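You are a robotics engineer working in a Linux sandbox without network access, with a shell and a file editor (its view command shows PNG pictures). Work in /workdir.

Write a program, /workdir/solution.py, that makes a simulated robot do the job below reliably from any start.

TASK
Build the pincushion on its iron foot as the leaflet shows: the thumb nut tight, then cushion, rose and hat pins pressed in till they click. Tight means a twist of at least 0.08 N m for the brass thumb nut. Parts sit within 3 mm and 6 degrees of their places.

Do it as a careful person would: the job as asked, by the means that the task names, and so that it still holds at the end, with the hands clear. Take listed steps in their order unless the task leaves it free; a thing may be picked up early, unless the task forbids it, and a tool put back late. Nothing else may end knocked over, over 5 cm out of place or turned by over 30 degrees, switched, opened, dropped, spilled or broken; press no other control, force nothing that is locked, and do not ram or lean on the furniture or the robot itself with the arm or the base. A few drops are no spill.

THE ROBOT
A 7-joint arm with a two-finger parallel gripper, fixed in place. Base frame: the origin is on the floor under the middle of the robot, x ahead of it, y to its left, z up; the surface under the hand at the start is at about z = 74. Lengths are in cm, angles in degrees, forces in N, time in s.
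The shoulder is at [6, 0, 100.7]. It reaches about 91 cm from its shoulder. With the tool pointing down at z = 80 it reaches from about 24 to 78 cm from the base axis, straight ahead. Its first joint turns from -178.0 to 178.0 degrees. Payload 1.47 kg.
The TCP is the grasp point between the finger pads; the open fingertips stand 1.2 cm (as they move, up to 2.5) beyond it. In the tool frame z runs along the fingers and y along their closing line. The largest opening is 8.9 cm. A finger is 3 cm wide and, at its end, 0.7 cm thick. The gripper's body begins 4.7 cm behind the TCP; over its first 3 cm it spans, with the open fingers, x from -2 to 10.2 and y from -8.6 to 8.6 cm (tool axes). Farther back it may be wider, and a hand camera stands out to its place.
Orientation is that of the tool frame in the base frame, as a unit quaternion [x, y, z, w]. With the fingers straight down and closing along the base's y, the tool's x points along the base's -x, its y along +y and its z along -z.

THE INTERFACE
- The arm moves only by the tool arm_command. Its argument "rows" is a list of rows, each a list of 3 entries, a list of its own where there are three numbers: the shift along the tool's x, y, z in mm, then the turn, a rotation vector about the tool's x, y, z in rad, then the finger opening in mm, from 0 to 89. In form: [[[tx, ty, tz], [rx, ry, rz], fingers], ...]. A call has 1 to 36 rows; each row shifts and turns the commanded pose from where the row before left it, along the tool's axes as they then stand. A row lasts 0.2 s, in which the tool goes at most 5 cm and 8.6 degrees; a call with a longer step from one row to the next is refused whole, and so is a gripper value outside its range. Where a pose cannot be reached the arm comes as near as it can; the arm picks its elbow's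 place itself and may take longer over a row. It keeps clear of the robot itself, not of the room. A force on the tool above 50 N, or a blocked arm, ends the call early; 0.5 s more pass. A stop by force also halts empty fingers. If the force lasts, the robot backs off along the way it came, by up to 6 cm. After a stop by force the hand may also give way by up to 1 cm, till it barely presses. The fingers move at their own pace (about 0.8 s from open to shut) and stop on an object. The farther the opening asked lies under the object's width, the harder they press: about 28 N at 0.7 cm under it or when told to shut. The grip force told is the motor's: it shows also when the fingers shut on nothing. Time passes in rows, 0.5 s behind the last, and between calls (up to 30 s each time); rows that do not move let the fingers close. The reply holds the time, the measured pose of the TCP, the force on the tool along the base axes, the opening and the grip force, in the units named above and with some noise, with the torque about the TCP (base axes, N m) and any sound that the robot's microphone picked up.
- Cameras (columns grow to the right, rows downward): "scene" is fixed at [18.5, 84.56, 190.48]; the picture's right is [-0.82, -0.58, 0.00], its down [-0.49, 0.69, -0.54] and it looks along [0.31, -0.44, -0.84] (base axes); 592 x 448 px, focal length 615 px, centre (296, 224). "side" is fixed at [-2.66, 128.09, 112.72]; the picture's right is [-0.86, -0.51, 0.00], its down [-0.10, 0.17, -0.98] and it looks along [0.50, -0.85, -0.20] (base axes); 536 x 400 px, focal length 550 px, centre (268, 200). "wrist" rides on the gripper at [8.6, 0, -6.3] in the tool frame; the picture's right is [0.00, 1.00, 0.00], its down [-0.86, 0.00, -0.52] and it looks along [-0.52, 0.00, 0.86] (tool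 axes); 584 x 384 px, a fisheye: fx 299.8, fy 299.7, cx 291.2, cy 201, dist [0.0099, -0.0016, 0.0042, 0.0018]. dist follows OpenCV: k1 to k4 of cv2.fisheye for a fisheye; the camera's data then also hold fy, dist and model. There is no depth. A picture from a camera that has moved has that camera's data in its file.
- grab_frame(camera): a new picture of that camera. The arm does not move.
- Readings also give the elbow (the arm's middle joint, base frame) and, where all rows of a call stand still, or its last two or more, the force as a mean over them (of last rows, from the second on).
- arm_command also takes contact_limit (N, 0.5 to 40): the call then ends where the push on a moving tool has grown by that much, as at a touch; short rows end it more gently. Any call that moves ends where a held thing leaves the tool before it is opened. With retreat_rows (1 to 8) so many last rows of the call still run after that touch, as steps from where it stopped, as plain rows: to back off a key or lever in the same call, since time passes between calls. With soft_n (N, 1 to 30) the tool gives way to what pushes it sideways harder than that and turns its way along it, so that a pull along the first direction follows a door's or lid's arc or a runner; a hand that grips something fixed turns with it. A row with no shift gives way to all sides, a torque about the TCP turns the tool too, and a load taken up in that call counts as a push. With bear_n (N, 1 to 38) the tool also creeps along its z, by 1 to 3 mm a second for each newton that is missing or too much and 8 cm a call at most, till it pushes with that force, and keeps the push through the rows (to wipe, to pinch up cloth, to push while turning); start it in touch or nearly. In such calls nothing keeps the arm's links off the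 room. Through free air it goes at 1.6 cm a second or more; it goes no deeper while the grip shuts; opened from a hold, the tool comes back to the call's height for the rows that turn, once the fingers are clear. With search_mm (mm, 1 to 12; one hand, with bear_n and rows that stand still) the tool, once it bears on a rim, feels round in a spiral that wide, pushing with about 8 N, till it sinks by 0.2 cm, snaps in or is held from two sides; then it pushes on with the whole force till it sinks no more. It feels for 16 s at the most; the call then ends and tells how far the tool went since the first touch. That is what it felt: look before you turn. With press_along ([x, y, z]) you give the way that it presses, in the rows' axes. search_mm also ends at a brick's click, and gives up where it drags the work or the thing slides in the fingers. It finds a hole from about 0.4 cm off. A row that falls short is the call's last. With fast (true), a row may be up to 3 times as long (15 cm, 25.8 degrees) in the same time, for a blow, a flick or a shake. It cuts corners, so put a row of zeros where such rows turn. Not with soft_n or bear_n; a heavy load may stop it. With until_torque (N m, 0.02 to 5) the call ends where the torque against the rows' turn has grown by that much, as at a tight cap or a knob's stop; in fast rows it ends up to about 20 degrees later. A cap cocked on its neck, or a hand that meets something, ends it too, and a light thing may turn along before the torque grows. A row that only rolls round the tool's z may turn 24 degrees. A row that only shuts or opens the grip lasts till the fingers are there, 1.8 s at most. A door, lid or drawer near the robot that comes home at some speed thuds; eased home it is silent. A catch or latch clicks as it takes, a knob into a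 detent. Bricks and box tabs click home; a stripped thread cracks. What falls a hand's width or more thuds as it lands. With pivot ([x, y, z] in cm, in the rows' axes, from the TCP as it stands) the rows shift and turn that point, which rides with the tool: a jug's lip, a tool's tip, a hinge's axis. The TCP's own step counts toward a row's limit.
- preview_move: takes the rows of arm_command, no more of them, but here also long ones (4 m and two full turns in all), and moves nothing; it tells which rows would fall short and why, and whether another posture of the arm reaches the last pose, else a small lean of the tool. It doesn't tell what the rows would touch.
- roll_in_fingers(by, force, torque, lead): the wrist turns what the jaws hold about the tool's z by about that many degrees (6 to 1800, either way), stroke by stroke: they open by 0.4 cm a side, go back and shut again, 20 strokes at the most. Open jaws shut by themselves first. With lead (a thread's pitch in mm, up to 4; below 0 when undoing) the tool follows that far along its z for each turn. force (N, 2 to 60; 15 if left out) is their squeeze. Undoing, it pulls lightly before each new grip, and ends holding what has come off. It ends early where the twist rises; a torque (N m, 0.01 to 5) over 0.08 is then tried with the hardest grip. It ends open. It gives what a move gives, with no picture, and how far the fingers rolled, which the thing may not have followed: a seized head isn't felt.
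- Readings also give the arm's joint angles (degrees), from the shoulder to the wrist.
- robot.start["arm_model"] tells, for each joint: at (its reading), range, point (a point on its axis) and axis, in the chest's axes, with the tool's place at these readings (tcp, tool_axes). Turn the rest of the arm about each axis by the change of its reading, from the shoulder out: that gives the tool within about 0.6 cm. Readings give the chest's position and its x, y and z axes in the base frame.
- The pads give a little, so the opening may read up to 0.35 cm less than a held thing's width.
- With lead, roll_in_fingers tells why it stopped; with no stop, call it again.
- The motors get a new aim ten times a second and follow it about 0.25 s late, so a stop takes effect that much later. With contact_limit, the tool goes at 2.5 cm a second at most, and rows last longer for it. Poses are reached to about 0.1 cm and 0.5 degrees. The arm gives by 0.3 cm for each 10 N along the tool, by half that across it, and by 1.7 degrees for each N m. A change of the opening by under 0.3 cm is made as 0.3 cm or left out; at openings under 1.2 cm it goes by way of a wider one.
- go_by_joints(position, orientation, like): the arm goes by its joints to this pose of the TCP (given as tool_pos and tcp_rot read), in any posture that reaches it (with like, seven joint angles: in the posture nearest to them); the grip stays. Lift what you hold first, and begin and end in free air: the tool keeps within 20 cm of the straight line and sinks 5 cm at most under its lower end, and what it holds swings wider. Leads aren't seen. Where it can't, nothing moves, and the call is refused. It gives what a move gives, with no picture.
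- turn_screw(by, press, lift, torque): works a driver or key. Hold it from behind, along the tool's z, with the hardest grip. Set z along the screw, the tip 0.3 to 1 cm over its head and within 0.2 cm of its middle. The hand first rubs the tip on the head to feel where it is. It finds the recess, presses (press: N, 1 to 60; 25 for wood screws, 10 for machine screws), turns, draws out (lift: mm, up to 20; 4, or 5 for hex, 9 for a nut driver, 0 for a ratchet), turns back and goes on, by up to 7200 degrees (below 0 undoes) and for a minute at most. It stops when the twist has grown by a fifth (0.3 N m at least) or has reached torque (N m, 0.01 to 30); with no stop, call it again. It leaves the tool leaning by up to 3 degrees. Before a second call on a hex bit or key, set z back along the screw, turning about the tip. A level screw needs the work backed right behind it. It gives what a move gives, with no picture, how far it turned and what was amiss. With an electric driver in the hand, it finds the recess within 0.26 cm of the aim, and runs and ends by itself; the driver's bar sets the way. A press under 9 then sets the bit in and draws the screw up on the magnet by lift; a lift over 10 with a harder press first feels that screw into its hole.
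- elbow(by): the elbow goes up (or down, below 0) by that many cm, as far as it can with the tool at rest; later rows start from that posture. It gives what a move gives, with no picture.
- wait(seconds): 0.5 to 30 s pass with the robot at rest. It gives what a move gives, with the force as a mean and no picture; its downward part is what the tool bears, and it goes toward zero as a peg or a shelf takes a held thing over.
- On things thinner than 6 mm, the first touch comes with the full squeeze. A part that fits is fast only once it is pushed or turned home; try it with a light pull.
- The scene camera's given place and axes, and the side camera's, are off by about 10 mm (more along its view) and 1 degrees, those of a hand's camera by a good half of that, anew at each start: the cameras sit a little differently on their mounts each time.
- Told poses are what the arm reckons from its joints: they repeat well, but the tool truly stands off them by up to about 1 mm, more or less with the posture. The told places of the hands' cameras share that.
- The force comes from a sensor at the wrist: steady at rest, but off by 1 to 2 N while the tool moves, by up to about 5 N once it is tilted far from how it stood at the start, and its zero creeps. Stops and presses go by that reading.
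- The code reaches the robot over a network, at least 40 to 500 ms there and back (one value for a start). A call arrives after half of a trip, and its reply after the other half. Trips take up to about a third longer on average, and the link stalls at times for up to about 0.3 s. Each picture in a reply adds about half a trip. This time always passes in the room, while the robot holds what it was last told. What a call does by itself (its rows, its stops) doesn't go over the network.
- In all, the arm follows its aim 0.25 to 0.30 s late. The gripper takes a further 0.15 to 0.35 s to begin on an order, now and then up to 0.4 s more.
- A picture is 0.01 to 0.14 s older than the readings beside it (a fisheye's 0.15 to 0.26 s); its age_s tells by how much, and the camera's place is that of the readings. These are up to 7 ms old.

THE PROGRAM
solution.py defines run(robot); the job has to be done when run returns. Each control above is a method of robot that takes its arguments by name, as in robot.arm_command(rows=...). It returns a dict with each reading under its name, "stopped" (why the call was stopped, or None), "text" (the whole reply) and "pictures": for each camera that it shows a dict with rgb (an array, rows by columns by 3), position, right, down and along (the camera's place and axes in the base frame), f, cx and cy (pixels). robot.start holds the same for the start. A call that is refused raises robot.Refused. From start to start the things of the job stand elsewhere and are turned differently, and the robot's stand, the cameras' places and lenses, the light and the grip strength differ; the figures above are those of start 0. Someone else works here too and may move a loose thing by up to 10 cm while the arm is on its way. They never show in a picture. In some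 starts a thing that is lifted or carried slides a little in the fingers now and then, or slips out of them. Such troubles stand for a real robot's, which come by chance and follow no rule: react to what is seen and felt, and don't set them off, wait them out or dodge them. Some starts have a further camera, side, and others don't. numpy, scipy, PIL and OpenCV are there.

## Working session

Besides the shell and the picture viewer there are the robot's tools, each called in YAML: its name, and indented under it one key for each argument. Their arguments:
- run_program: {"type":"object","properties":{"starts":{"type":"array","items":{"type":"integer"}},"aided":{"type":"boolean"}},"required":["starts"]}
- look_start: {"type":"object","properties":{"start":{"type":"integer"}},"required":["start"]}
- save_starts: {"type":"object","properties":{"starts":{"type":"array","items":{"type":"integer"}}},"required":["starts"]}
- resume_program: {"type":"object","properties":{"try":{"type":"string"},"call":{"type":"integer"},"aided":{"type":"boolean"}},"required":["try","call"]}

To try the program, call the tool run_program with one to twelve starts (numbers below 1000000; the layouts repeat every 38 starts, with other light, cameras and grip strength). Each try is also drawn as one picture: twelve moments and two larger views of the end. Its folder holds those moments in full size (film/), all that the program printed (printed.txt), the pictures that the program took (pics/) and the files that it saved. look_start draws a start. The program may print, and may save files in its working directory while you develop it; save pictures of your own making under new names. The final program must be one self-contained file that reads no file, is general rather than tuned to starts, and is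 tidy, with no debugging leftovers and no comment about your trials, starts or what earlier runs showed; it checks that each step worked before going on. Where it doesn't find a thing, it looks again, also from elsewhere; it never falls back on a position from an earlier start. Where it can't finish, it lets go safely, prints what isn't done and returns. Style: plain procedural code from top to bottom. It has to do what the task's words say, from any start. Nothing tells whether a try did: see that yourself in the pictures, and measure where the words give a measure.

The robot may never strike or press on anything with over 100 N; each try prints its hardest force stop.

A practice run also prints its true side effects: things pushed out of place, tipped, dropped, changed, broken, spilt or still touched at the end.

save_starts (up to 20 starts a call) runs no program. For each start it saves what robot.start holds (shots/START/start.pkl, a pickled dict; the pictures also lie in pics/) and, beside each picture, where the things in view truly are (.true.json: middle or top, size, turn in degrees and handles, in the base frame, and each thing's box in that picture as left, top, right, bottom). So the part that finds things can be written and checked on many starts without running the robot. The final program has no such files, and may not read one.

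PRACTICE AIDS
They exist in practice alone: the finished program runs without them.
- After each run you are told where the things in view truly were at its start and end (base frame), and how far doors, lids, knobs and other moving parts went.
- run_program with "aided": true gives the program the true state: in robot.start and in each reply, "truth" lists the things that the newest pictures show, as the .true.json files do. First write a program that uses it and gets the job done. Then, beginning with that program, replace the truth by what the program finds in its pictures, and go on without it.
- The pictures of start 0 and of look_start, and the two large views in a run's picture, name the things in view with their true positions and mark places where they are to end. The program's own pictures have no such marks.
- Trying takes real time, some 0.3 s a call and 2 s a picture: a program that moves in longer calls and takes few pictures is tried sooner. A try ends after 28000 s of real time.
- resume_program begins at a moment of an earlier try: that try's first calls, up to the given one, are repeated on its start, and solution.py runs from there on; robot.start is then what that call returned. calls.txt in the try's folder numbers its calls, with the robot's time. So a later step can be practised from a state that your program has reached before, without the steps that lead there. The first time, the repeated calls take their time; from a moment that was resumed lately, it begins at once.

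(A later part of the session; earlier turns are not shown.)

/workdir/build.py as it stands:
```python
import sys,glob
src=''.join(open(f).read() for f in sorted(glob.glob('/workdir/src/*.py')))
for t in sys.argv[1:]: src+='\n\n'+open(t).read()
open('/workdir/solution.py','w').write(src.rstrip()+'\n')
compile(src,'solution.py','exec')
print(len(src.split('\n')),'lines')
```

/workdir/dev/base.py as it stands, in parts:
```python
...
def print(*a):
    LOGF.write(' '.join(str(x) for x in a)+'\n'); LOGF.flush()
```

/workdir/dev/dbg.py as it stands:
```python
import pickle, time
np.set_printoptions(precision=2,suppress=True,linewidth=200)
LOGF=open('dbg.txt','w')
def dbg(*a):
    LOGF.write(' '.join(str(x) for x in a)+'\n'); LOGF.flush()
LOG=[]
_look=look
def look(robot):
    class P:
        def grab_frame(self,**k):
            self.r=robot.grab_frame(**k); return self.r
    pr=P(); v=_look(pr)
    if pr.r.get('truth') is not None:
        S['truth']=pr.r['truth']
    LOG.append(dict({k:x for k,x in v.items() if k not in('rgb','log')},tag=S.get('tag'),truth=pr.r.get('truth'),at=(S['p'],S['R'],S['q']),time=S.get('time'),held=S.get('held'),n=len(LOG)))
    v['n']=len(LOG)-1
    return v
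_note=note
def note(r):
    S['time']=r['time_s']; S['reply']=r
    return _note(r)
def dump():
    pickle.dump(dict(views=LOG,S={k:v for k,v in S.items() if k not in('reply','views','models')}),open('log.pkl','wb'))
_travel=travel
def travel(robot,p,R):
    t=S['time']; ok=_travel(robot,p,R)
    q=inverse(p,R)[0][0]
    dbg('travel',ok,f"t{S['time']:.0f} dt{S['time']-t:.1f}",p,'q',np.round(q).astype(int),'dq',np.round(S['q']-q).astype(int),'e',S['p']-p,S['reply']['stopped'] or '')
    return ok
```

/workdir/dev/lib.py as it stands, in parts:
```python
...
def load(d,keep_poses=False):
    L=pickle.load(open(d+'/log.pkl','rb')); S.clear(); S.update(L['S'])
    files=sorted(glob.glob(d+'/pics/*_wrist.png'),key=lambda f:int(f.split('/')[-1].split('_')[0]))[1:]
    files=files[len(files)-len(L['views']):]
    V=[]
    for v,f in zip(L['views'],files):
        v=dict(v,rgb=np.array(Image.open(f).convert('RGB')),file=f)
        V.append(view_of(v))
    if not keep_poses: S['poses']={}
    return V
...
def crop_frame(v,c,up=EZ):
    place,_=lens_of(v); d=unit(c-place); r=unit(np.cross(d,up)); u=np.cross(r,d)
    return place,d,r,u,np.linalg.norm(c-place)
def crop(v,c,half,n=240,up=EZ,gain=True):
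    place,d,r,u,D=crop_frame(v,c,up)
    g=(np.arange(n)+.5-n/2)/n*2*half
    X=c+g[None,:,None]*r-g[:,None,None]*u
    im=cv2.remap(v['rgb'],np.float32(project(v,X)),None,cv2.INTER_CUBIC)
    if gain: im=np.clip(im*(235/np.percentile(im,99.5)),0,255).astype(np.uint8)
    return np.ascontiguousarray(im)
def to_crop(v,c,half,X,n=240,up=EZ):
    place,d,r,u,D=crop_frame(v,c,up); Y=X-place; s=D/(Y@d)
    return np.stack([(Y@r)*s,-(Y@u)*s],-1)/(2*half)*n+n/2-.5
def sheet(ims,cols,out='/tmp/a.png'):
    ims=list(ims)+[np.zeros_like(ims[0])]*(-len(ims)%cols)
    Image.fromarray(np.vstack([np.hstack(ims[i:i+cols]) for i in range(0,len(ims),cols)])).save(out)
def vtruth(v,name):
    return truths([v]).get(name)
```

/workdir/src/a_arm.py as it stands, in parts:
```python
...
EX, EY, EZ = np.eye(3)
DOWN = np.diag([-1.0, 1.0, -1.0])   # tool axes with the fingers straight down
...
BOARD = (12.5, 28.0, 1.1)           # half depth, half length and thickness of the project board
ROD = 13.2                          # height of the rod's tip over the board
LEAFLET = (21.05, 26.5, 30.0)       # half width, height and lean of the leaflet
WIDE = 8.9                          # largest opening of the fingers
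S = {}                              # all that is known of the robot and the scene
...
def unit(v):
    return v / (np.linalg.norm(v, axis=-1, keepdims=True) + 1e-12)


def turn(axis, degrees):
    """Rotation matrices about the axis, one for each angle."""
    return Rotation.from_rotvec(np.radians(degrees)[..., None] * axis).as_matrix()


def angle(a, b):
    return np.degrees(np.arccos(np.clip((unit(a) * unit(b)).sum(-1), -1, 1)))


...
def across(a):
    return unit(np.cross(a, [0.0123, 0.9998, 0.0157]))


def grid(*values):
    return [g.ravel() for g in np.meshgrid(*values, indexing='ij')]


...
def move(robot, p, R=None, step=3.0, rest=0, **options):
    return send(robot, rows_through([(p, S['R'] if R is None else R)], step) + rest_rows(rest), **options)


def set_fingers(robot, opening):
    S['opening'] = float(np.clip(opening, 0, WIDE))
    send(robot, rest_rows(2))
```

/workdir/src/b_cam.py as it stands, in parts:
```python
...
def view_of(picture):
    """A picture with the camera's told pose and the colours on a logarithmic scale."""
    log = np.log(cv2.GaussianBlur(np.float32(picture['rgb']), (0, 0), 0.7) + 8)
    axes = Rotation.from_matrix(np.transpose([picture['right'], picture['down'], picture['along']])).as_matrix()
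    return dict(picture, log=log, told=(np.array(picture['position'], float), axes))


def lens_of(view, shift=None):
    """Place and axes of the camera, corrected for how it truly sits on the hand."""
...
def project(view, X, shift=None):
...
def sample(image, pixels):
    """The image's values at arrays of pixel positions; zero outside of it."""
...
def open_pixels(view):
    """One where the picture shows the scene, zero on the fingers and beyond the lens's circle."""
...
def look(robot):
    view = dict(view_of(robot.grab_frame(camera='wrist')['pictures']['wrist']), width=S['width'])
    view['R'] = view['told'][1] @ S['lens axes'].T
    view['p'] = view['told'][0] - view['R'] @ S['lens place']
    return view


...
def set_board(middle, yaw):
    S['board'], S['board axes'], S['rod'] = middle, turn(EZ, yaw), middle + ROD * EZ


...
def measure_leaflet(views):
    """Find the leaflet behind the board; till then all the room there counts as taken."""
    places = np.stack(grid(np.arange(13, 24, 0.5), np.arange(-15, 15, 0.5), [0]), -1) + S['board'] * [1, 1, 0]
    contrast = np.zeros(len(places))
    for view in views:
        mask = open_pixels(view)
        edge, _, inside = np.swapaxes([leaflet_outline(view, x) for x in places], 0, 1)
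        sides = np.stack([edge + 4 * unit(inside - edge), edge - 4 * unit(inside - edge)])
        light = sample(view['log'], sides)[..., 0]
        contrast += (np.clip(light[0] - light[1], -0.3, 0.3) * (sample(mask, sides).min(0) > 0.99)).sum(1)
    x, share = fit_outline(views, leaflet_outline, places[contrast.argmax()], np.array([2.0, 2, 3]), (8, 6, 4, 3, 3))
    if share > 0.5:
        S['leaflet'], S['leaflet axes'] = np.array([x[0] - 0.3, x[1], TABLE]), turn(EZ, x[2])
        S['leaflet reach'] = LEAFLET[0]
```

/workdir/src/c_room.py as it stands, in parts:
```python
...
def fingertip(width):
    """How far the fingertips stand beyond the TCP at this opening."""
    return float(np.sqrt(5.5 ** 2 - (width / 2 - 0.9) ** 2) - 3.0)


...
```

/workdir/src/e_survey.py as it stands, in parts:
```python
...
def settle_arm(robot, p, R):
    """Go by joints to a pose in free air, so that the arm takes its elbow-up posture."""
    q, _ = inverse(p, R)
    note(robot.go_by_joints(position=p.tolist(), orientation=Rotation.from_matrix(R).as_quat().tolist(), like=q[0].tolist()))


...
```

run_program:
  starts: [42,58]
  aided: true

```text
start 42: the program ran to its end; ended at 399 s after 149 calls; force stops 0; side effects: none; picture: runs/014_start42/film.png
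truly, at the start (base frame, cm): lace bobbin middle [61.6, 42.5, 76.9], turned -155.0 degrees; pearl collar middle [67.9, 37.3, 75.7], turned -37.0 degrees; green ribbon bobbin middle [60.8, 32.3, 76.6], turned 11.0 degrees; tart tin middle [68.7, -2.5, 75.7], turned 86.0 degrees; brass thumb nut middle [76.8, -5.1, 76.1], turned 114.0 degrees; velvet cushion middle [72.9, -16.5, 76.6], turned -132.0 degrees; ivory paper rose middle [54.2, 27.1, 76.2], turned 90.0 degrees; pearl hat pin middle [59.0, -6.5, 78.4], turned -90.0 degrees; pearl hat pin middle [59.0, -11.3, 78.4], turned -90.0 degrees; iron foot middle [64.5, 13.0, 81.7], turned -90.0 degrees; lilac project board middle [64.5, 13.0, 75.3], turned -90.0 degrees
truly, at the end (base frame, cm): lace bobbin middle [61.6, 42.5, 76.9], turned -155.0 degrees; pearl collar middle [67.9, 37.3, 75.7], turned -37.0 degrees; green ribbon bobbin middle [60.8, 32.3, 76.6], turned 11.0 degrees; tart tin middle [68.7, -2.5, 75.7], turned 86.0 degrees; brass thumb nut middle [76.8, -5.1, 76.1], turned 114.0 degrees; velvet cushion middle [72.9, -16.5, 76.6], turned -132.0 degrees; ivory paper rose middle [54.2, 27.1, 76.2], turned 90.0 degrees; pearl hat pin middle [59.0, -6.5, 78.4], turned -90.0 degrees; pearl hat pin middle [59.0, -11.3, 78.4], turned -90.0 degrees; iron foot middle [64.5, 13.0, 81.7], turned -90.0 degrees; lilac project board middle [64.5, 13.0, 75.3], turned -90.0 degrees; pincushion leaflet middle [90.6, 12.6, 87.3], turned -90.0 degrees

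start 58: the program ran to its end; ended at 300 s after 145 calls; force stops 0; side effects: none; picture: runs/014_start58/film.png
truly, at the start (base frame, cm): lace bobbin middle [60.1, 35.2, 77.3], turned 6.0 degrees; pearl collar middle [68.9, 19.6, 75.7], turned 131.0 degrees; green ribbon bobbin middle [65.0, 26.4, 76.6], turned 157.0 degrees; tart tin middle [65.5, 6.0, 75.7], turned -90.0 degrees; brass thumb nut middle [73.6, 6.2, 75.2], turned 91.0 degrees; velvet cushion middle [61.1, -4.8, 77.0], turned -160.0 degrees; ivory paper rose middle [48.4, 33.5, 76.2], turned -25.0 degrees; pearl hat pin middle [54.0, -1.5, 78.4], turned -90.0 degrees; pearl hat pin middle [54.0, -6.3, 78.4], turned -90.0 degrees
truly, at the end (base frame, cm): lace bobbin middle [68.4, 40.4, 77.3], turned 4.0 degrees; pearl collar middle [68.9, 19.6, 75.7], turned 131.0 degrees; green ribbon bobbin middle [65.0, 26.4, 76.6], turned 157.0 degrees; tart tin middle [65.5, 6.0, 75.7], turned -90.0 degrees; brass thumb nut middle [73.6, 6.2, 75.2], turned 91.0 degrees; velvet cushion middle [61.1, -4.8, 77.0], turned -160.0 degrees; ivory paper rose middle [48.4, 33.5, 76.2], turned -25.0 degrees; pearl hat pin middle [54.0, -1.5, 78.4], turned -90.0 degrees; pearl hat pin middle [54.0, -6.3, 78.4], turned -90.0 degrees; iron foot middle [59.5, 18.0, 81.7], turned -90.0 degrees; lilac project board middle [59.5, 18.0, 75.3], turned -90.0 degrees; pincushion leaflet middle [86.0, 18.0, 87.3], turned -90.0 degrees
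```

```bash
cd /workdir; cat > /tmp/t.py <<'E'
exec(open('/workdir/dev/lib.py').read())
V=load('runs/014_start42')
ims=[]
W=[v for v in V if v['tag']=='rose']; print(len(W))
for v in W[:24]:
    c=np.array(vtruth(v,'rose')['centre']); im=crop(v,c,2.2)
    _,d,*_=crop_frame(v,c)
    cv2.putText(im,f"az{np.degrees(np.arctan2(-d[1],-d[0])):.0f} el{np.degrees(np.arcsin(-d[2])):.0f}",(2,12),0,.45,(255,255,0),1)
    for u in to_crop(v,c,2.2,c+np.array([[0,0,-1.1],[0,0,1.1]])): cv2.circle(im,tuple(np.int32(u)),2,(255,0,0),-1)
    ims.append(im)
for d in ('runs/014_start42','runs/014_start58'):
  V=load(d)
  for n,h in (('green',2.4),('collar',2),('tin',3.6),('nut',1.8),('cushion',3.6),('pin a',3.6),('rod',3)):
    for v in [v for v in V if v['tag']==n][:2]:
        c=np.array(vtruth(v,n)['centre']) if n!='rod' else S['rod']-2*EZ
        ims.append(crop(v,c,h))
sheet(ims,8)
E
python3 /tmp/t.py
```

```text
47
```

View /tmp/a.png

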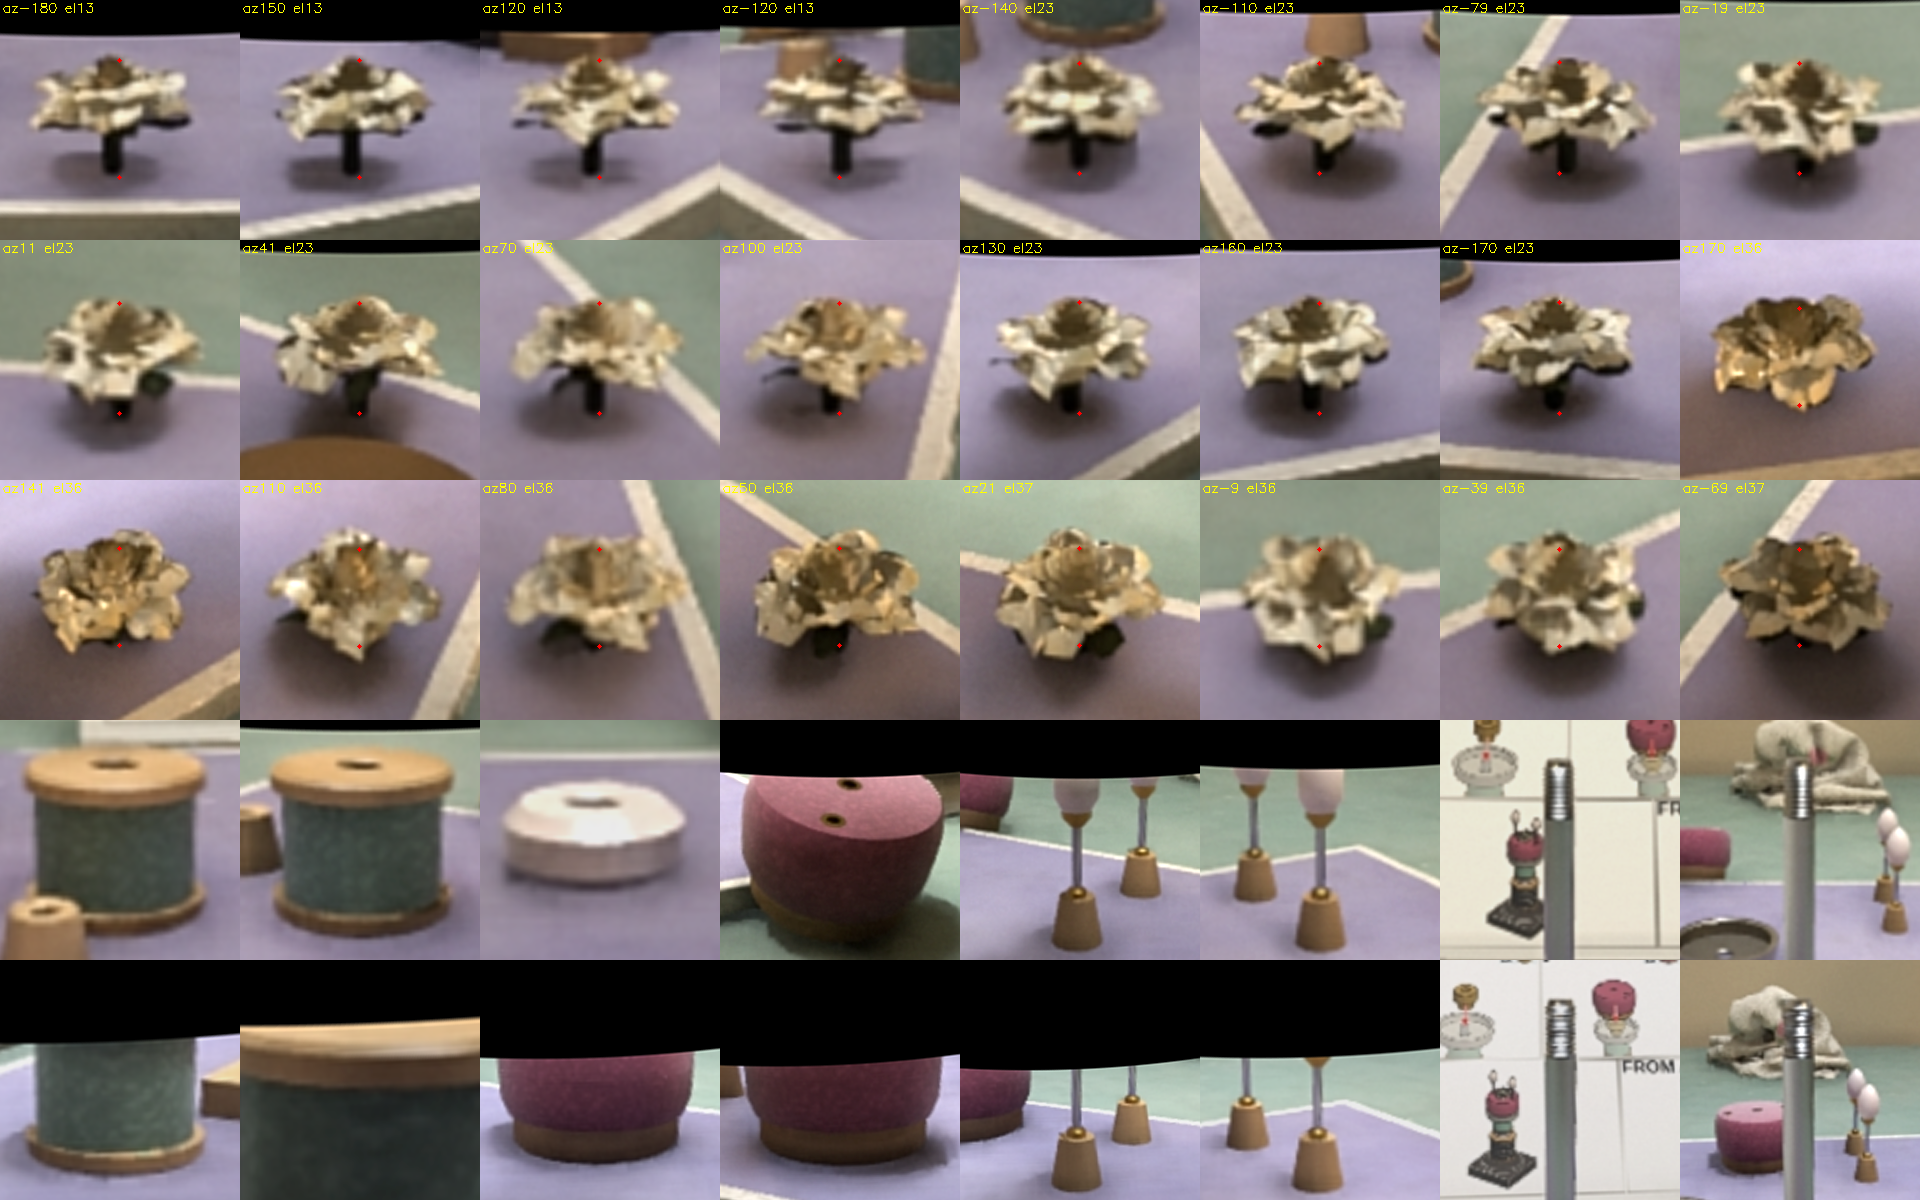

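```bash
cd /workdir; cat > dev/rose1.py <<'E'
def size_of(name): return 1,1
def tr(r,name): return [(t['centre'],t['yaw'],t['tilt']) for t in r['truth'] if t['name']==name]
def run(robot):
    start=robot.start
    S.update({'arm': start['arm_model'], 'chest': np.array(start['chest position'], float), 'clicks': 0,'opening': WIDE})
    note(start); name='ivory paper rose'
    c=np.array(tr(start,name)[0][0]); base=c[2]-1.1
    settle_arm(robot,c+[0,0,22],turn(EZ,60.)@DOWN)
    for i,yaw in enumerate([60,80,100,120,140,160,180,200,220,240]):
        R=turn(EZ,float(yaw))@DOWN; z=base+.35+fingertip(2.9); S['opening']=4.6
        move(robot,np.array([c[0],c[1],z+4]),R,rest=3); t=tr(robot.grab_frame(camera='wrist'),name); 
        c=np.array(t[0][0])
        if t[0][2]>10: dbg('fell',t); break
        move(robot,np.array([c[0],c[1],z]),R,step=1,rest=2,contact_limit=5); f0=S['force']
        set_fingers(robot,2.35); set_fingers(robot,2.35); f1=S['force']-f0; w=S['width']; ff=S['reply']['finger_force']
        move(robot,np.array([c[0],c[1],z+1.5]),R,step=.5,rest=3); t1=tr(robot.grab_frame(camera='wrist'),name)
        set_fingers(robot,1.2); set_fingers(robot,1.2); t2=tr(robot.grab_frame(camera='wrist'),name)
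        dbg(yaw,'rel',(yaw-t[0][1])%180,t,f1,w,ff,t1,S['width'],S['reply']['finger_force'],t2)
        move(robot,np.array([c[0],c[1],z-.5]),R,step=.1,contact_limit=1.5)
        set_fingers(robot,4.6)
E
python3 build.py dev/dbg.py dev/rose1.py
```

```text
517 lines
```

run_program:
  starts: [42,49,50,53]
  aided: true

```text
start 42: the program ran to its end; ended at 160 s after 87 calls; force stops 0; side effects: none; picture: runs/015_start42/film.png
truly, at the start (base frame, cm): lace bobbin middle [61.6, 42.5, 76.9], turned -155.0 degrees; pearl collar middle [67.9, 37.3, 75.7], turned -37.0 degrees; green ribbon bobbin middle [60.8, 32.3, 76.6], turned 11.0 degrees; tart tin middle [68.7, -2.5, 75.7], turned 86.0 degrees; brass thumb nut middle [76.8, -5.1, 76.1], turned 114.0 degrees; velvet cushion middle [72.9, -16.5, 76.6], turned -132.0 degrees; ivory paper rose middle [54.2, 27.1, 76.2], turned 90.0 degrees; pearl hat pin middle [59.0, -6.5, 78.4], turned -90.0 degrees; pearl hat pin middle [59.0, -11.3, 78.4], turned -90.0 degrees; iron foot middle [64.5, 13.0, 81.7], turned -90.0 degrees; lilac project board middle [64.5, 13.0, 75.3], turned -90.0 degrees
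truly, at the end (base frame, cm): lace bobbin middle [61.6, 42.5, 76.9], turned -155.0 degrees; pearl collar middle [67.9, 37.3, 75.7], turned -37.0 degrees; green ribbon bobbin middle [60.8, 32.3, 76.6], turned 11.0 degrees; tart tin middle [68.7, -2.5, 75.7], turned 86.0 degrees; brass thumb nut middle [76.8, -5.1, 76.1], turned 114.0 degrees; velvet cushion middle [72.9, -16.6, 76.6], turned -132.0 degrees; ivory paper rose middle [53.5, 26.7, 76.0], turned 91.0 degrees; pearl hat pin middle [59.0, -6.5, 78.4], turned -90.0 degrees; pearl hat pin middle [59.0, -11.3, 78.4], turned -90.0 degrees; iron foot middle [64.5, 13.0, 81.7], turned -90.0 degrees; lilac project board middle [64.5, 13.0, 75.3], turned -90.0 degrees; pincushion leaflet middle [90.6, 12.6, 87.3], turned -90.0 degrees

start 49: the program ran to its end; ended at 26 s after 15 calls; force stops 0; side effects: none; picture: runs/015_start49/film.png
truly, at the start (base frame, cm): lace bobbin middle [73.2, 8.2, 77.3], turned 168.0 degrees; pearl collar middle [61.4, 27.9, 75.7], turned -15.0 degrees; green ribbon bobbin middle [62.6, 39.7, 75.7], turned 9.0 degrees; tart tin middle [70.5, -4.0, 75.7], turned -90.0 degrees; brass thumb nut middle [70.5, -12.5, 76.1], turned -90.0 degrees; velvet cushion middle [54.1, -2.5, 77.0], turned -156.0 degrees; ivory paper rose middle [56.6, 19.9, 76.2], turned -26.0 degrees; pearl hat pin middle [59.0, -11.5, 78.4], turned -90.0 degrees; pearl hat pin middle [59.0, -16.3, 78.4], turned -90.0 degrees; iron foot middle [64.5, 8.0, 81.7], turned -90.0 degrees; lilac project board middle [64.5, 8.0, 75.3], turned -90.0 degrees
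truly, at the end (base frame, cm): lace bobbin middle [73.2, 8.2, 77.3], turned 168.0 degrees; pearl collar middle [61.4, 27.9, 75.7], turned -15.0 degrees; green ribbon bobbin middle [62.6, 39.7, 75.7], turned 9.0 degrees; tart tin middle [70.5, -4.0, 75.7], turned -90.0 degrees; brass thumb nut middle [70.5, -12.5, 76.1], turned -90.0 degrees; velvet cushion middle [54.1, -2.5, 77.0], turned -156.0 degrees; ivory paper rose middle [56.3, 20.6, 76.0], turned -26.0 degrees; pearl hat pin middle [59.0, -11.5, 78.4], turned -90.0 degrees; pearl hat pin middle [59.0, -16.3, 78.4], turned -90.0 degrees; iron foot middle [64.5, 8.0, 81.7], turned -90.0 degrees; lilac project board middle [64.5, 8.0, 75.3], turned -90.0 degrees; pincushion leaflet middle [90.8, 5.6, 87.3], turned -90.0 degrees

start 50: the program ran to its end; ended at 25 s after 15 calls; force stops 0; side effects: none; picture: runs/015_start50/film.png
truly, at the start (base frame, cm): lace bobbin middle [69.0, 37.4, 77.3], turned 37.0 degrees; pearl collar middle [67.5, 19.8, 75.7], turned 89.0 degrees; green ribbon bobbin middle [73.5, 17.1, 76.1], turned 96.0 degrees; tart tin middle [66.5, 1.9, 75.7], turned -132.0 degrees; brass thumb nut middle [64.4, -5.8, 76.1], turned 86.0 degrees; velvet cushion middle [46.1, 1.9, 76.8], turned 34.0 degrees; ivory paper rose middle [51.5, 17.8, 76.2], turned -70.0 degrees; pearl hat pin middle [54.0, -6.5, 78.4], turned -90.0 degrees; pearl hat pin middle [54.0, -11.3, 78.4], turned -90.0 degrees; iron foot middle [59.5, 13.0, 81.7], turned -90.0 degrees; lilac project board middle [59.5, 13.0, 75.3], turned -90.0 degrees; pincushion leaflet middle [86.0, 13.0, 87.3], turned -90.0 degrees
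truly, at the end (base frame, cm): lace bobbin middle [69.0, 37.4, 77.3], turned 37.0 degrees; pearl collar middle [67.5, 19.8, 75.7], turned 89.0 degrees; green ribbon bobbin middle [73.5, 17.1, 76.1], turned 96.0 degrees; tart tin middle [66.5, 1.9, 75.7], turned -132.0 degrees; brass thumb nut middle [64.4, -5.8, 76.1], turned 86.0 degrees; velvet cushion middle [46.1, 1.9, 76.8], turned 34.0 degrees; ivory paper rose middle [52.3, 17.6, 76.0], turned -75.0 degrees; pearl hat pin middle [54.0, -6.5, 78.4], turned -90.0 degrees; pearl hat pin middle [54.0, -11.3, 78.4], turned -90.0 degrees; iron foot middle [59.5, 13.0, 81.7], turned -90.0 degrees; lilac project board middle [59.5, 13.0, 75.3], turned -90.0 degrees; pincushion leaflet middle [86.0, 13.0, 87.3], turned -90.0 degrees

start 53: the program ran to its end; ended at 53 s after 27 calls; force stops 0; side effects: none; picture: runs/015_start53/film.png
truly, at the start (base frame, cm): lace bobbin middle [66.0, 18.0, 77.3], turned -96.0 degrees; pearl collar middle [72.8, 11.9, 75.2], turned -125.0 degrees; green ribbon bobbin middle [71.5, 4.8, 76.6], turned -89.0 degrees; tart tin middle [65.5, -14.0, 75.7], turned -90.0 degrees; brass thumb nut middle [64.3, -20.3, 76.1], turned -166.0 degrees; velvet cushion middle [55.4, -13.2, 77.0], turned 73.0 degrees; ivory paper rose middle [50.4, 1.3, 76.2], turned -164.0 degrees; pearl hat pin middle [54.0, -21.5, 78.4], turned -90.0 degrees; pearl hat pin middle [54.0, -26.3, 78.4], turned -90.0 degrees; iron foot middle [59.5, -2.0, 81.7], turned -90.0 degrees; lilac project board middle [59.5, -2.0, 75.3], turned -90.0 degrees
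truly, at the end (base frame, cm): lace bobbin middle [66.0, 18.0, 77.3], turned -96.0 degrees; pearl collar middle [72.8, 11.9, 75.2], turned -125.0 degrees; green ribbon bobbin middle [71.5, 4.8, 76.6], turned -89.0 degrees; tart tin middle [65.5, -14.0, 75.7], turned -90.0 degrees; brass thumb nut middle [64.3, -20.3, 76.1], turned -166.0 degrees; velvet cushion middle [55.4, -13.2, 77.0], turned 73.0 degrees; ivory paper rose middle [51.3, 0.8, 76.0], turned -162.0 degrees; pearl hat pin middle [54.0, -21.5, 78.4], turned -90.0 degrees; pearl hat pin middle [54.0, -26.3, 78.4], turned -90.0 degrees; iron foot middle [59.5, -2.0, 81.7], turned -90.0 degrees; lilac project board middle [59.5, -2.0, 75.3], turned -90.0 degrees; pincushion leaflet middle [86.0, -2.0, 87.3], turned -90.0 degrees
```

```bash
cd /workdir; cat runs/015_*/dbg.txt
```

```text
60 rel 150.0 [([54.2, 27.1, 76.2], 90.0, 0)] [0.1 0.1 0.4] 2.97 13.3 [([54.1, 27.2, 77.7], 91.0, 1)] 2.9 26.5 [([54.1, 27.2, 77.7], 91.0, 0)]
80 rel 169.0 [([54.2, 27.2, 76.2], 91.0, 0)] [ 0.  -0.1  0.2] 3.18 21.4 [([54.2, 27.2, 77.8], 91.0, 1)] 3.18 26.8 [([54.2, 27.2, 77.8], 91.0, 1)]
100 rel 9.0 [([54.1, 27.1, 76.2], 91.0, 0)] [ 0.  -0.1  0.1] 3.18 22.1 [([54.1, 27.1, 77.6], 91.0, 0)] 3.15 27.7 [([54.1, 27.1, 77.6], 91.0, 0)]
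120 rel 29.0 [([54.1, 27.1, 76.2], 91.0, 0)] [ 0.  -0.1  0.1] 2.9 14.4 [([54.1, 27.1, 77.7], 90.0, 0)] 2.9 26.5 [([54.1, 27.1, 77.7], 90.0, 0)]
140 rel 50.0 [([54.1, 27.1, 76.2], 90.0, 0)] [0. 0. 0.] 2.9 13.5 [([54.0, 27.2, 77.7], 90.0, 1)] 2.87 26.5 [([54.0, 27.2, 77.7], 90.0, 1)]
160 rel 70.0 [([54.1, 27.1, 76.2], 90.0, 0)] [0.4 0.  0.6] 3.01 15.4 [([54.1, 27.2, 77.6], 91.0, 1)] 2.97 26.6 [([54.1, 27.2, 77.6], 91.0, 1)]
180 rel 89.0 [([54.1, 27.2, 76.2], 91.0, 0)] [-0.1 -0.1  0. ] 2.97 14.5 [([54.1, 27.2, 77.7], 90.0, 2)] 2.9 26.0 [([54.1, 27.2, 77.7], 90.0, 2)]
fell [([53.5, 26.7, 76.0], 91.0, 39)]
60 rel 86.0 [([56.6, 19.9, 76.2], -26.0, 0)] [0. 0. 0.] 2.96 21.0 [([56.5, 19.9, 77.7], -26.0, 2)] 2.87 25.6 [([56.5, 19.9, 77.6], -26.0, 2)]
fell [([56.3, 20.6, 76.0], -26.0, 39)]
60 rel 130.0 [([51.5, 17.8, 76.2], -70.0, 0)] [ 1.1 -0.9  1.8] 3.0 16.9 [([51.4, 17.6, 77.1], -71.0, 3)] 2.96 26.8 [([51.4, 17.6, 77.1], -72.0, 3)]
fell [([52.3, 17.6, 76.0], -75.0, 38)]
60 rel 44.0 [([50.4, 1.3, 76.2], -164.0, 0)] [-0.1 -0.1  0. ] 2.93 16.0 [([50.6, 1.3, 77.7], -164.0, 1)] 2.83 25.6 [([50.6, 1.3, 77.7], -164.0, 1)]
80 rel 64.0 [([50.5, 1.3, 76.2], -164.0, 0)] [0.1 0.  0.1] 2.93 15.9 [([50.6, 1.3, 77.8], -164.0, 1)] 2.89 26.1 [([50.6, 1.3, 77.8], -164.0, 1)]
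fell [([51.3, 0.8, 76.0], -162.0, 39)]
```

```bash
cd /workdir; cat > src/a_parts.py <<'E'
# ---------------------------------------------------------------- the parts

# Colours of the materials under even light, as lightness, blueness and greenness: their means, then their spreads.
TONES = {
    'lilac': (0, 0.2, -0.17, 0.2, 0.1, 0.03),
    'table': (0, 0, 0.13, 0.2, 0.1, 0.03),
    'border': (0.3, -0.3, 0.02, 0.4, 0.15, 0.05),
    'black': (-1.6, 0.5, 0, 0.5, 0.3, 0.08),
    'any': (-0.2, -0.2, 0, 0.7, 0.45, 0.16),
    'wood': (0, -0.8, 0.07, 0.35, 0.25, 0.06),
    'lace': (0, -0.35, 0.0, 0.35, 0.2, 0.05),
    'ribbon': (-0.4, 0.05, 0.13, 0.3, 0.2, 0.05),
    'pearl': (0.35, -0.35, -0.02, 0.3, 0.15, 0.04),
    'tin': (-0.2, -0.15, 0.02, 0.45, 0.2, 0.05),
    'brass': (-0.4, -1.1, 0.45, 0.45, 0.35, 0.15),
    'velvet': (-0.5, -0.2, -0.45, 0.3, 0.2, 0.1),
    'petal': (0.1, -0.5, 0.08, 0.35, 0.2, 0.05),
    'bud': (-0.4, -0.45, 0.14, 0.3, 0.2, 0.06),
    'stem': (-1.3, 0.3, 0.15, 0.5, 0.3, 0.1),
    'hole': (-1.2, 0.0, 0.0, 0.5, 0.4, 0.15),
}

# Each part as a turned profile: radius, height over its lower end, and the material up to the next point.
PROFILES = {
    'lace bobbin': [(0.45, 0, 'wood'), (2.25, 0, 'wood'), (2.25, 0.35, 'wood'), (2.05, 0.35, 'lace'), (2.05, 4.05, 'wood'),
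                    (2.25, 4.05, 'wood'), (2.25, 4.4, 'wood'), (0.45, 4.4, 'hole')],
    'pearl collar': [(0.45, 0, 'pearl'), (1.18, 0, 'pearl'), (1.48, 0.3, 'pearl'), (1.48, 0.9, 'pearl'), (1.18, 1.2, 'pearl'),
                     (0.45, 1.2, 'hole')],
    'green bobbin': [(0.45, 0, 'wood'), (1.78, 0, 'wood'), (1.78, 0.3, 'wood'), (1.58, 0.3, 'ribbon'), (1.58, 2.7, 'wood'),
                     (1.78, 2.7, 'wood'), (1.78, 3.0, 'wood'), (0.45, 3.0, 'hole')],
    'tart tin': [(0.47, 0, 'tin'), (2.75, 0, 'tin'), (2.95, 1.2, 'tin'), (2.6, 1.2, 'tin'), (2.45, 0.25, 'tin'), (0.47, 0.25, 'tin')],
    'thumb nut': [(0.43, 0, 'brass'), (0.8, 0, 'brass'), (0.8, 0.95, 'brass'), (1.23, 0.95, 'brass'), (1.23, 2.1, 'brass'),
                  (0.43, 2.1, 'hole')],
    'cushion': [(0.18, 2.3, 'hole'), (1.35, 2.3, 'hole'), (1.35, 0, 'wood'), (2.45, 0, 'wood'), (2.45, 0.65, 'velvet'),
                (2.75, 1.2, 'velvet'), (2.9, 2.2, 'velvet'), (2.82, 3.1, 'velvet'), (2.6, 3.8, 'velvet'), (0.35, 3.8, 'any'),
                (0.18, 3.8, 'hole')],
    'rose': [(0, 0, 'stem'), (0.18, 0, 'stem'), (0.18, 0.8, 'stem'), (0.7, 0.95, 'any'), (1.3, 1.1, 'petal'), (1.45, 1.4, 'petal'),
             (1.15, 1.8, 'petal'), (0.55, 1.7, 'bud'), (0.3, 2.1, 'bud'), (0, 2.2, 'bud')],
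    'hat pin': [(0, 0, 'tin'), (0.15, 0.1, 'tin'), (0.15, 1.2, 'brass'), (0.3, 1.3, 'brass'), (0.3, 1.55, 'brass'), (0.15, 1.65, 'tin'),
                (0.15, 3.45, 'brass'), (0.42, 3.85, 'pearl'), (0.62, 4.35, 'pearl'), (0.68, 4.9, 'pearl'), (0.56, 5.45, 'pearl'),
                (0.3, 5.87, 'pearl'), (0, 6.0, 'pearl')],
    'holder': [(0, 0, 'wood'), (0.75, 0, 'wood'), (0.52, 1.5, 'wood'), (0.2, 1.5, 'any'), (0, 1.45, 'hole')],
}


def kind_of(name):
    return name.rstrip(' 0123456789')


def profile_of(name):
    """Radii and heights from the part's middle."""
    profile = np.array([point[:2] for point in PROFILES[kind_of(name)]], float)
    return profile - [0, profile[:, 1].max() / 2]


def size_of(name):
    """Radius and half height."""
    return profile_of(name).max(0)


E
cat > src/d_fit.py <<'E'
# ---------------------------------------------------------------- seeing the parts

MIX = np.float32([[0.3, 0.5, 0.2], [-1.15, -0.25, 0.9], [-0.42, 1, -0.58]]).T   # from log colours to tones
FOCAL = 450.0                       # focal length of the straightened cut-outs that parts are matched in
SHEET = 128                         # points in a part's drawing, for its edges and for its faces each


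def likeness(tone, material):
    """Log likelihood of the tones for a material."""
    mean, spread = np.float32(TONES[material]).reshape(2, 3)
    return -4 * np.log1p((((tone - mean) / spread) ** 2).sum(-1) / 5) - np.log(spread).sum()


def backdrop(view):
    """What the picture would show without the parts, as names of materials, and where that is the board's top."""
    rows, columns = np.indices(view['rgb'].shape[:2])[:, ::2, ::2] + 0.5
    flat = np.stack([(columns - view['cx']) / view['f'], (rows - view['cy']) / view['fy']], -1)
    theta = np.linspace(0, 1.5, 60)
    bent = theta * np.polyval(np.r_[view['dist'][::-1], 1], theta ** 2)
    theta = np.interp(np.linalg.norm(flat, axis=-1), bent, theta)[..., None]
    place, axes = lens_of(view)
    rays = np.concatenate([unit(flat) * np.sin(theta), np.cos(theta)], -1) @ axes.T

    def hits(origin, frame, middle, half):
        ends = (np.array([-1, 1])[:, None, None, None] * half + middle - (place - origin) @ frame) / (rays @ frame + 1e-12)
        return np.maximum(ends.min(0).max(-1), 0) < ends.max(0).min(-1)

    board = S['board'], S['board axes']
    names = np.where(hits(*board, (0, 0, -BOARD[2]), (30, 46, 0.01)), 'table', 'any').astype('U6')
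    names[hits(*board, (0, 0, -BOARD[2] / 2), (BOARD[0] + 0.05, BOARD[1] + 0.05, BOARD[2] / 2))] = 'border'
    names[hits(*board, (0, 0, 0), (BOARD[0] - 0.7, BOARD[1] - 0.7, 0.01))] = 'lilac'
    leaning = S['leaflet axes'] @ turn(EY, LEAFLET[2])
    names[hits(S['leaflet'], leaning, (1, 0, 15.3), (1, LEAFLET[0] + 0.2, 15.3))] = 'any'
    for half in ((5.1, 5.1, 1.2), (2.5, 2.5, 3), (0.5, 0.5, ROD + 0.2)):
        names[hits(*board, (0, 0, half[2] / 2), np.multiply(half, (1, 1, 0.5)))] = 'any'
    return names.repeat(2, 0).repeat(2, 1), hits(*board, (0, 0, 0), (BOARD[0], BOARD[1], 0.01)).repeat(2, 0).repeat(2, 1)


def study(view):
    """Add to the view its tones under even light and how well the bare work place explains them."""
    if 'maps' in view:
        return view['maps']
    names, on_board = backdrop(view)
    free = open_pixels(view)
    names[free == 0] = 'black'
    tone = view['log'] @ MIX
    plain = (names == 'lilac') | (names == 'table')
    light = tone - np.where((names == 'lilac')[..., None], TONES['lilac'][:3], TONES['table'][:3])
    usual = np.median(light[plain], 0) if plain.any() else np.median(light, (0, 1))
    weight = plain * np.exp(-(((light - usual) / [0.6, 0.25, 0.06]) ** 2).sum(-1))
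    sums = cv2.resize(np.float32(np.dstack([(light - usual) * weight[..., None], weight])), None, fx=0.25, fy=0.25,
                      interpolation=cv2.INTER_AREA)
    sums = cv2.resize(cv2.GaussianBlur(sums, (0, 0), 7), free.shape[::-1])
    tone = np.float32(tone - usual - sums[..., :3] / (sums[..., 3:] + 0.03))
    bare = np.full(free.shape, -99, np.float32)
    for material in np.unique(names[::4, ::4]):
        near = cv2.dilate(np.uint8(names == material), np.ones((3, 3))) > 0
        bare[near] = np.maximum(bare[near], likeness(tone[near], material))
    if view['holding']:
        free = np.pad(np.ones_like(free[4:-4, 4:-4]), 4)
    view['maps'] = np.dstack([tone, np.maximum(bare, likeness(tone, 'any') - 3), free, on_board & (names != 'any')]).astype(np.float32)
    return view['maps']


def evidence(maps, material):
    """How much better the material explains each pixel than the bare work place does."""
    return np.tanh((likeness(maps[..., :3], material) - maps[..., 3]) / 3) * maps[..., 4]


def drawings(kind, distance):
    """For each height of view, points on the part's visible edges and faces, with the viewer towards its +x."""
    if (kind, distance) in S['drawings']:
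        return S['drawings'][kind, distance]
    corners, materials = profile_of(kind), [point[2] for point in PROFILES[kind]]
    runs = np.roll(corners, -1, 0) - corners
    lengths, normals = np.linalg.norm(runs, axis=1), unit(runs)[:, ::-1] * [1, -1]
    marked = (angle(normals, np.roll(normals, 1, 0)) > 40) | (np.array(materials) != np.roll(materials, 1))
    solid = cv2.erode(cv2.fillPoly(np.zeros((800, 400), np.uint8), [np.int32(corners * 100 + [0, 400])], 1), np.ones((5, 5)))
    counts = np.ceil(lengths / 0.15).astype(int)
    run = np.repeat(np.arange(len(runs)), counts)
    spots = corners[run] + runs[run] * np.concatenate([(np.arange(n) + 0.5) / n for n in counts])[:, None]
    ring = np.radians(np.arange(3, 360, 6.0))

    def spun(flat, bearing):
        return np.stack([flat[:, 0] * np.cos(bearing), flat[:, 0] * np.sin(bearing), flat[:, 1]], -1)

    def pick(points, weights, eye):
        keep = np.flatnonzero(weights > 0)
        path = points[keep, None] + unit(eye - points[keep])[:, None] * (0.06 * 1.16 ** np.arange(32))[:, None]
        cells = np.int32(np.clip([100 * path[..., 2] + 400, 100 * np.hypot(path[..., 0], path[..., 1])], 0, [[[799]], [[399]]]))
        keep = keep[~solid[cells[0], cells[1]].any(1)]
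        total = np.cumsum(weights[keep])
        return keep[np.searchsorted(total, (np.arange(SHEET) + 0.5) / SHEET * total[-1])], total[-1]

    sheets = []
    for height in np.radians(np.arange(-90, 91, 5)):
        eye = distance * np.array([np.cos(height) + 1e-3, 0, np.sin(height)])
        i, bearing = grid(np.arange(len(corners)), ring)
        rims = spun(corners[i], bearing)
        before, after = [(spun(normals[j], bearing) * (eye - rims)).sum(1) > 0 for j in (i - 1, i)]
        rim_lengths = corners[i, 0] * np.radians(6) * ((before != after) | (marked[i] & before))
        cosine = (spots[:, 0] - normals[run, 1] * (eye[2] - spots[:, 1]) / (normals[run, 0] + 1e-9)) / eye[0]
        j, side = grid(np.arange(len(run)), [-1, 1])
        grazed = side * np.arccos(np.clip(cosine[j], -1, 1))
        edges = np.vstack([rims, spun(spots[j], grazed)])
        ways = np.vstack([unit(np.cross(EZ, rims)), spun(unit(runs)[run[j]], grazed)])
        weights = np.r_[rim_lengths, ((lengths / counts)[run] * (np.abs(cosine) < 1) * (normals[run, 0] > 0))[j]]
        e, length = pick(edges, weights * np.linalg.norm(np.cross(ways, unit(eye - edges)), axis=1), eye)
        j, bearing = grid(np.arange(len(run)), ring)
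        faces = spun(spots[j], bearing)
        facing = (spun(normals[run[j]], bearing) * unit(eye - faces)).sum(1)
        f, area = pick(faces, facing * spots[j, 0] * np.radians(6) * (lengths / counts)[run[j]], eye)
        shades = np.searchsorted(sorted(set(materials)), materials)[run[j[f]]]
        sheets.append((np.float32(np.vstack([edges[e], edges[e] + 0.01 * ways[e], faces[f]])), shades, length, area))
    S['drawings'][kind, distance] = [np.array(column) for column in zip(*sheets)]
    return S['drawings'][kind, distance]


def cut_out(view, kind, middle, reach):
    """The view round a spot, straightened, as maps of edges and of materials at three grades of blur."""
    place = lens_of(view)[0]
    ahead, distance = unit(middle - place), np.linalg.norm(middle - place)
    axes = np.stack([across(ahead), np.cross(ahead, across(ahead)), ahead], 1)
    n = int(reach * FOCAL / distance)
    spots = np.moveaxis(np.indices((2 * n + 1, 2 * n + 1))[::-1], 0, -1)
    pixels = project(view, place + np.dstack([spots - n, np.full(spots.shape[:2], FOCAL)]) @ axes.T)
    maps = np.dstack([sample(study(view)[..., i:i + 3].copy(), pixels) for i in (0, 3)])
    maps[..., 4] = maps[..., 4] > 0.99
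    if maps[n // 2:-n // 2, n // 2:-n // 2, 4].mean() < 0.4:
        return None
    tone = cv2.GaussianBlur(maps[..., :3] * np.float32([1, 0.6, 1.6]), (0, 0), 0.9)
    gy, gx = np.gradient(tone, axis=(0, 1))
    doubled = ((gx + 1j * gy) ** 2).sum(-1)
    slope, bearing = np.float32(np.sqrt(np.abs(doubled))), np.angle(doubled)
    step = np.dstack([np.cos(bearing / 2), np.sin(bearing / 2)])
    ridge = (slope >= sample(slope, spots + step)) & (slope > sample(slope, spots - step))
    edges = ridge * slope ** 2 / (slope ** 2 + 0.018 ** 2) * cv2.erode(maps[..., 4], np.ones((5, 5)))
    edges = np.float32(edges[..., None] * np.dstack([np.cos(bearing), np.sin(bearing)]))
    shades = [evidence(maps, material) for material in sorted({point[2] for point in PROFILES[kind]})]
    grades = []
    for blur in np.maximum(np.array([0.25, 0.11, 0.04]) * FOCAL / distance, [2.5, 1.8, 1.2]):
        grades.append((np.dstack([cv2.GaussianBlur(edges, (0, 0), blur) * np.float32(2.2 * blur), maps[..., 4:]]),
                       np.vstack([np.dstack([cv2.GaussianBlur(s, (0, 0), 0.6 * blur), maps[..., 5]]) for s in shades])))
    sheets = drawings(kind, min((12, 19, 32), key=lambda d: abs(d - distance)))
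    return {'place': place, 'axes': axes, 'n': n, 'grades': grades, 'sheets': sheets}


def agreement(cut, grade, poses):
    """For poses (middle and axis): the part's edges and colours found in the cut-out, and how much of it is in sight."""
    middle, axis = poses[:, :3], unit(poses[:, 3:])
    eye = cut['place'] - middle
    side = unit(np.cross(axis, eye))
    frame = np.stack([np.cross(side, axis), side, axis], 1)
    points, shades, length, area = cut['sheets']
    k = np.int32(np.round((180 - angle(eye, axis)) / 5))
    frame = np.concatenate([frame @ cut['axes'], frame[..., 2:]], 2)
    Y = points[k] @ np.float32(frame) + np.float32(np.c_[-eye @ cut['axes'], middle[:, 2] - S['board'][2]])[:, None]
    pixels = np.clip(Y[..., :2] / Y[..., 2:3] * np.float32(FOCAL) + cut['n'], 0, 2 * cut['n'])
    low = Y[..., 3] < -0.05
    dx, dy = np.moveaxis(pixels[:, SHEET:2 * SHEET] - pixels[:, :SHEET], -1, 0)
    c, s, free, board = np.moveaxis(sample(cut['grades'][grade][0], pixels[:, :SHEET]), -1, 0)
    free = free * (1 - board * low[:, :SHEET])
    edges = (free * (np.clip((c * (dy * dy - dx * dx) - 2 * s * dx * dy) / (dx * dx + dy * dy + 1e-9), -0.2, 1) - 0.15)).mean(1)
    pixels[:, 2 * SHEET:, 1] += shades[k] * (2 * cut['n'] + 1)
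    shade, board = np.moveaxis(sample(cut['grades'][grade][1], pixels[:, 2 * SHEET:]), -1, 0)
    colours = (shade * (1 - board * low[:, 2 * SHEET:])).mean(1)
    return np.array([edges * length[k] / length.mean(), colours * area[k] / area.mean(), free.mean(1)])


def climb(score, starts, spread, rounds, tries):
    """Evolution of each start towards a higher score; spread is the matrix that shapes the first trial steps."""
    x, shape = np.array(starts), np.tile(np.eye(6), (len(starts), 1, 1))
    ranks = np.log(tries // 5 + 0.5) - np.log(np.arange(1, tries // 5 + 1))
    ranks /= ranks.sum()
    for _ in range(rounds):
        noise = S['dice'].standard_normal((len(x), tries // 2, 6))
        steps = np.concatenate([noise, -noise], 1) @ np.swapaxes(np.linalg.cholesky(shape), 1, 2)
        order = np.argsort(-score((x[:, None] + steps @ spread).reshape(-1, 6)).reshape(len(x), -1), 1)
        best = np.take_along_axis(steps, order[:, :len(ranks), None], 1)
        x = x + ranks @ best @ spread
        x[:, 3:] = unit(x[:, 3:])
        shape = 0.45 * shape + 0.55 * np.swapaxes(best, 1, 2) @ (ranks[:, None] * best) + 1e-6 * np.eye(6)
    values = score(x)
    return x[np.argsort(-values)], -np.sort(-values)


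E
sed -i "s/    view = dict(view_of(robot.grab_frame(camera='wrist')\['pictures'\]\['wrist'\]), width=S\['width'\])/    view = dict(view_of(robot.grab_frame(camera='wrist')['pictures']['wrist']), width=S['width'], holding=S['held'])/" src/b_cam.py
python3 - <<'E'
s=open('/workdir/dev/lib.py').read()
s=s.replace("NAMES={","_D={}\nFULL={'lace':'lace bobbin','collar':'pearl collar','green':'green bobbin','tin':'tart tin','nut':'thumb nut','cushion':'cushion','rose':'rose','pin a':'hat pin','pin b':'hat pin'}\nNAMES={")
s=s.replace("S.update(L['S'])","S.update(L['S']); S['drawings']=_D; S['dice']=np.random.default_rng(0)")
s=s.replace("        V.append(view_of(v))","        v.setdefault('holding',None)\n        V.append(view_of(v))")
s+='''
def overlay(v,kind,pose,half=None,n=240,c=None):
    c=pose[:3] if c is None else c; half=half or np.linalg.norm(size_of(kind))+.4
    im=crop(v,c,half,n); place=lens_of(v)[0]; eye=place-pose[:3]; axis=unit(pose[3:]); side=unit(np.cross(axis,eye))
    sh=drawings(kind,min((12, 19, 32), key=lambda d: abs(d - np.linalg.norm(eye))))
    P=sh[0][int(round((180-angle(eye,axis))/5))][:SHEET]@np.stack([np.cross(side,axis),side,axis])+pose[:3]
    for u in to_crop(v,c,half,P,n): cv2.circle(im,tuple(np.int32(np.round(u*4))),3,(0,255,255),-1,cv2.LINE_AA,2)
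    return im
'''
open('/workdir/dev/lib.py','w').write(s)
E
cat > /tmp/t.py <<'E'
exec(open('/workdir/dev/lib.py').read())
import time
for d in sorted(glob.glob('runs/013_*')):
    V=load(d); o=[]
    for v in V[:9:2]:
        names,_=backdrop(v); names[open_pixels(v)==0]='black'; tone=v['log']@MIX
        m={k:np.median(tone[names==k],0) for k in ('lilac','table','border','black')}
        o.append(np.r_[m['lilac'],m['table']-m['lilac'],m['border']-m['lilac'],m['black']-m['lilac']])
    print(d[-2:],np.median(o,0),np.std(o,0)[:6])
t=time.time(); study(V[0]); print(time.time()-t)
E
python3 /tmp/t.py
```

```text
40 [ 5.18 -2.54 -0.11  0.   -0.07  0.19  0.23 -0.24  0.13 -0.65  0.03  0.16] [0.05 0.02 0.   0.07 0.03 0.  ]
41 [ 4.96 -2.42 -0.11  0.04 -0.09  0.2   0.33 -0.3   0.13 -0.51  0.03  0.17] [0.04 0.02 0.   0.05 0.02 0.  ]
42 [ 5.08 -2.51 -0.1  -0.01 -0.08  0.2   0.24 -0.27  0.13 -0.65  0.02  0.19] [0.05 0.02 0.   0.05 0.02 0.  ]
47 [ 4.91 -2.46 -0.13  0.07 -0.09  0.2   0.32 -0.29  0.13 -0.45  0.02  0.18] [0.05 0.02 0.   0.07 0.03 0.  ]
49 [ 5.17 -2.43 -0.11 -0.01 -0.06  0.19  0.22 -0.26  0.12 -0.56  0.03  0.18] [0.03 0.02 0.   0.06 0.03 0.  ]
50 [ 4.97 -2.5  -0.11  0.07 -0.09  0.2   0.29 -0.27  0.13 -0.66  0.04  0.18] [0.07 0.03 0.   0.08 0.02 0.  ]
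53 [ 4.98 -2.47 -0.09  0.07 -0.09  0.2   0.34 -0.28  0.13 -0.36  0.    0.19] [0.07 0.03 0.   0.06 0.02 0.  ]
54 [ 5.12 -2.45 -0.12  0.03 -0.1   0.2   0.23 -0.27  0.13 -0.54  0.01  0.17] [0.07 0.03 0.   0.06 0.03 0.  ]
58 [ 4.98 -2.41 -0.11  0.09 -0.09  0.19  0.36 -0.31  0.13 -0.47  0.01  0.16] [0.08 0.04 0.   0.05 0.02 0.  ]
60 [ 4.95 -2.55 -0.1   0.03 -0.09  0.21  0.28 -0.27  0.13 -0.33 -0.    0.17] [0.04 0.02 0.   0.06 0.02 0.  ]
72 [ 4.95 -2.4  -0.11  0.05 -0.08  0.2   0.32 -0.28  0.12 -0.53  0.05  0.17] [0.04 0.02 0.   0.05 0.02 0.  ]
74 [ 4.98 -2.37 -0.11  0.05 -0.09  0.2   0.24 -0.27  0.13 -0.31  0.01  0.17] [0.02 0.01 0.   0.05 0.02 0.  ]
0.08319234848022461
```

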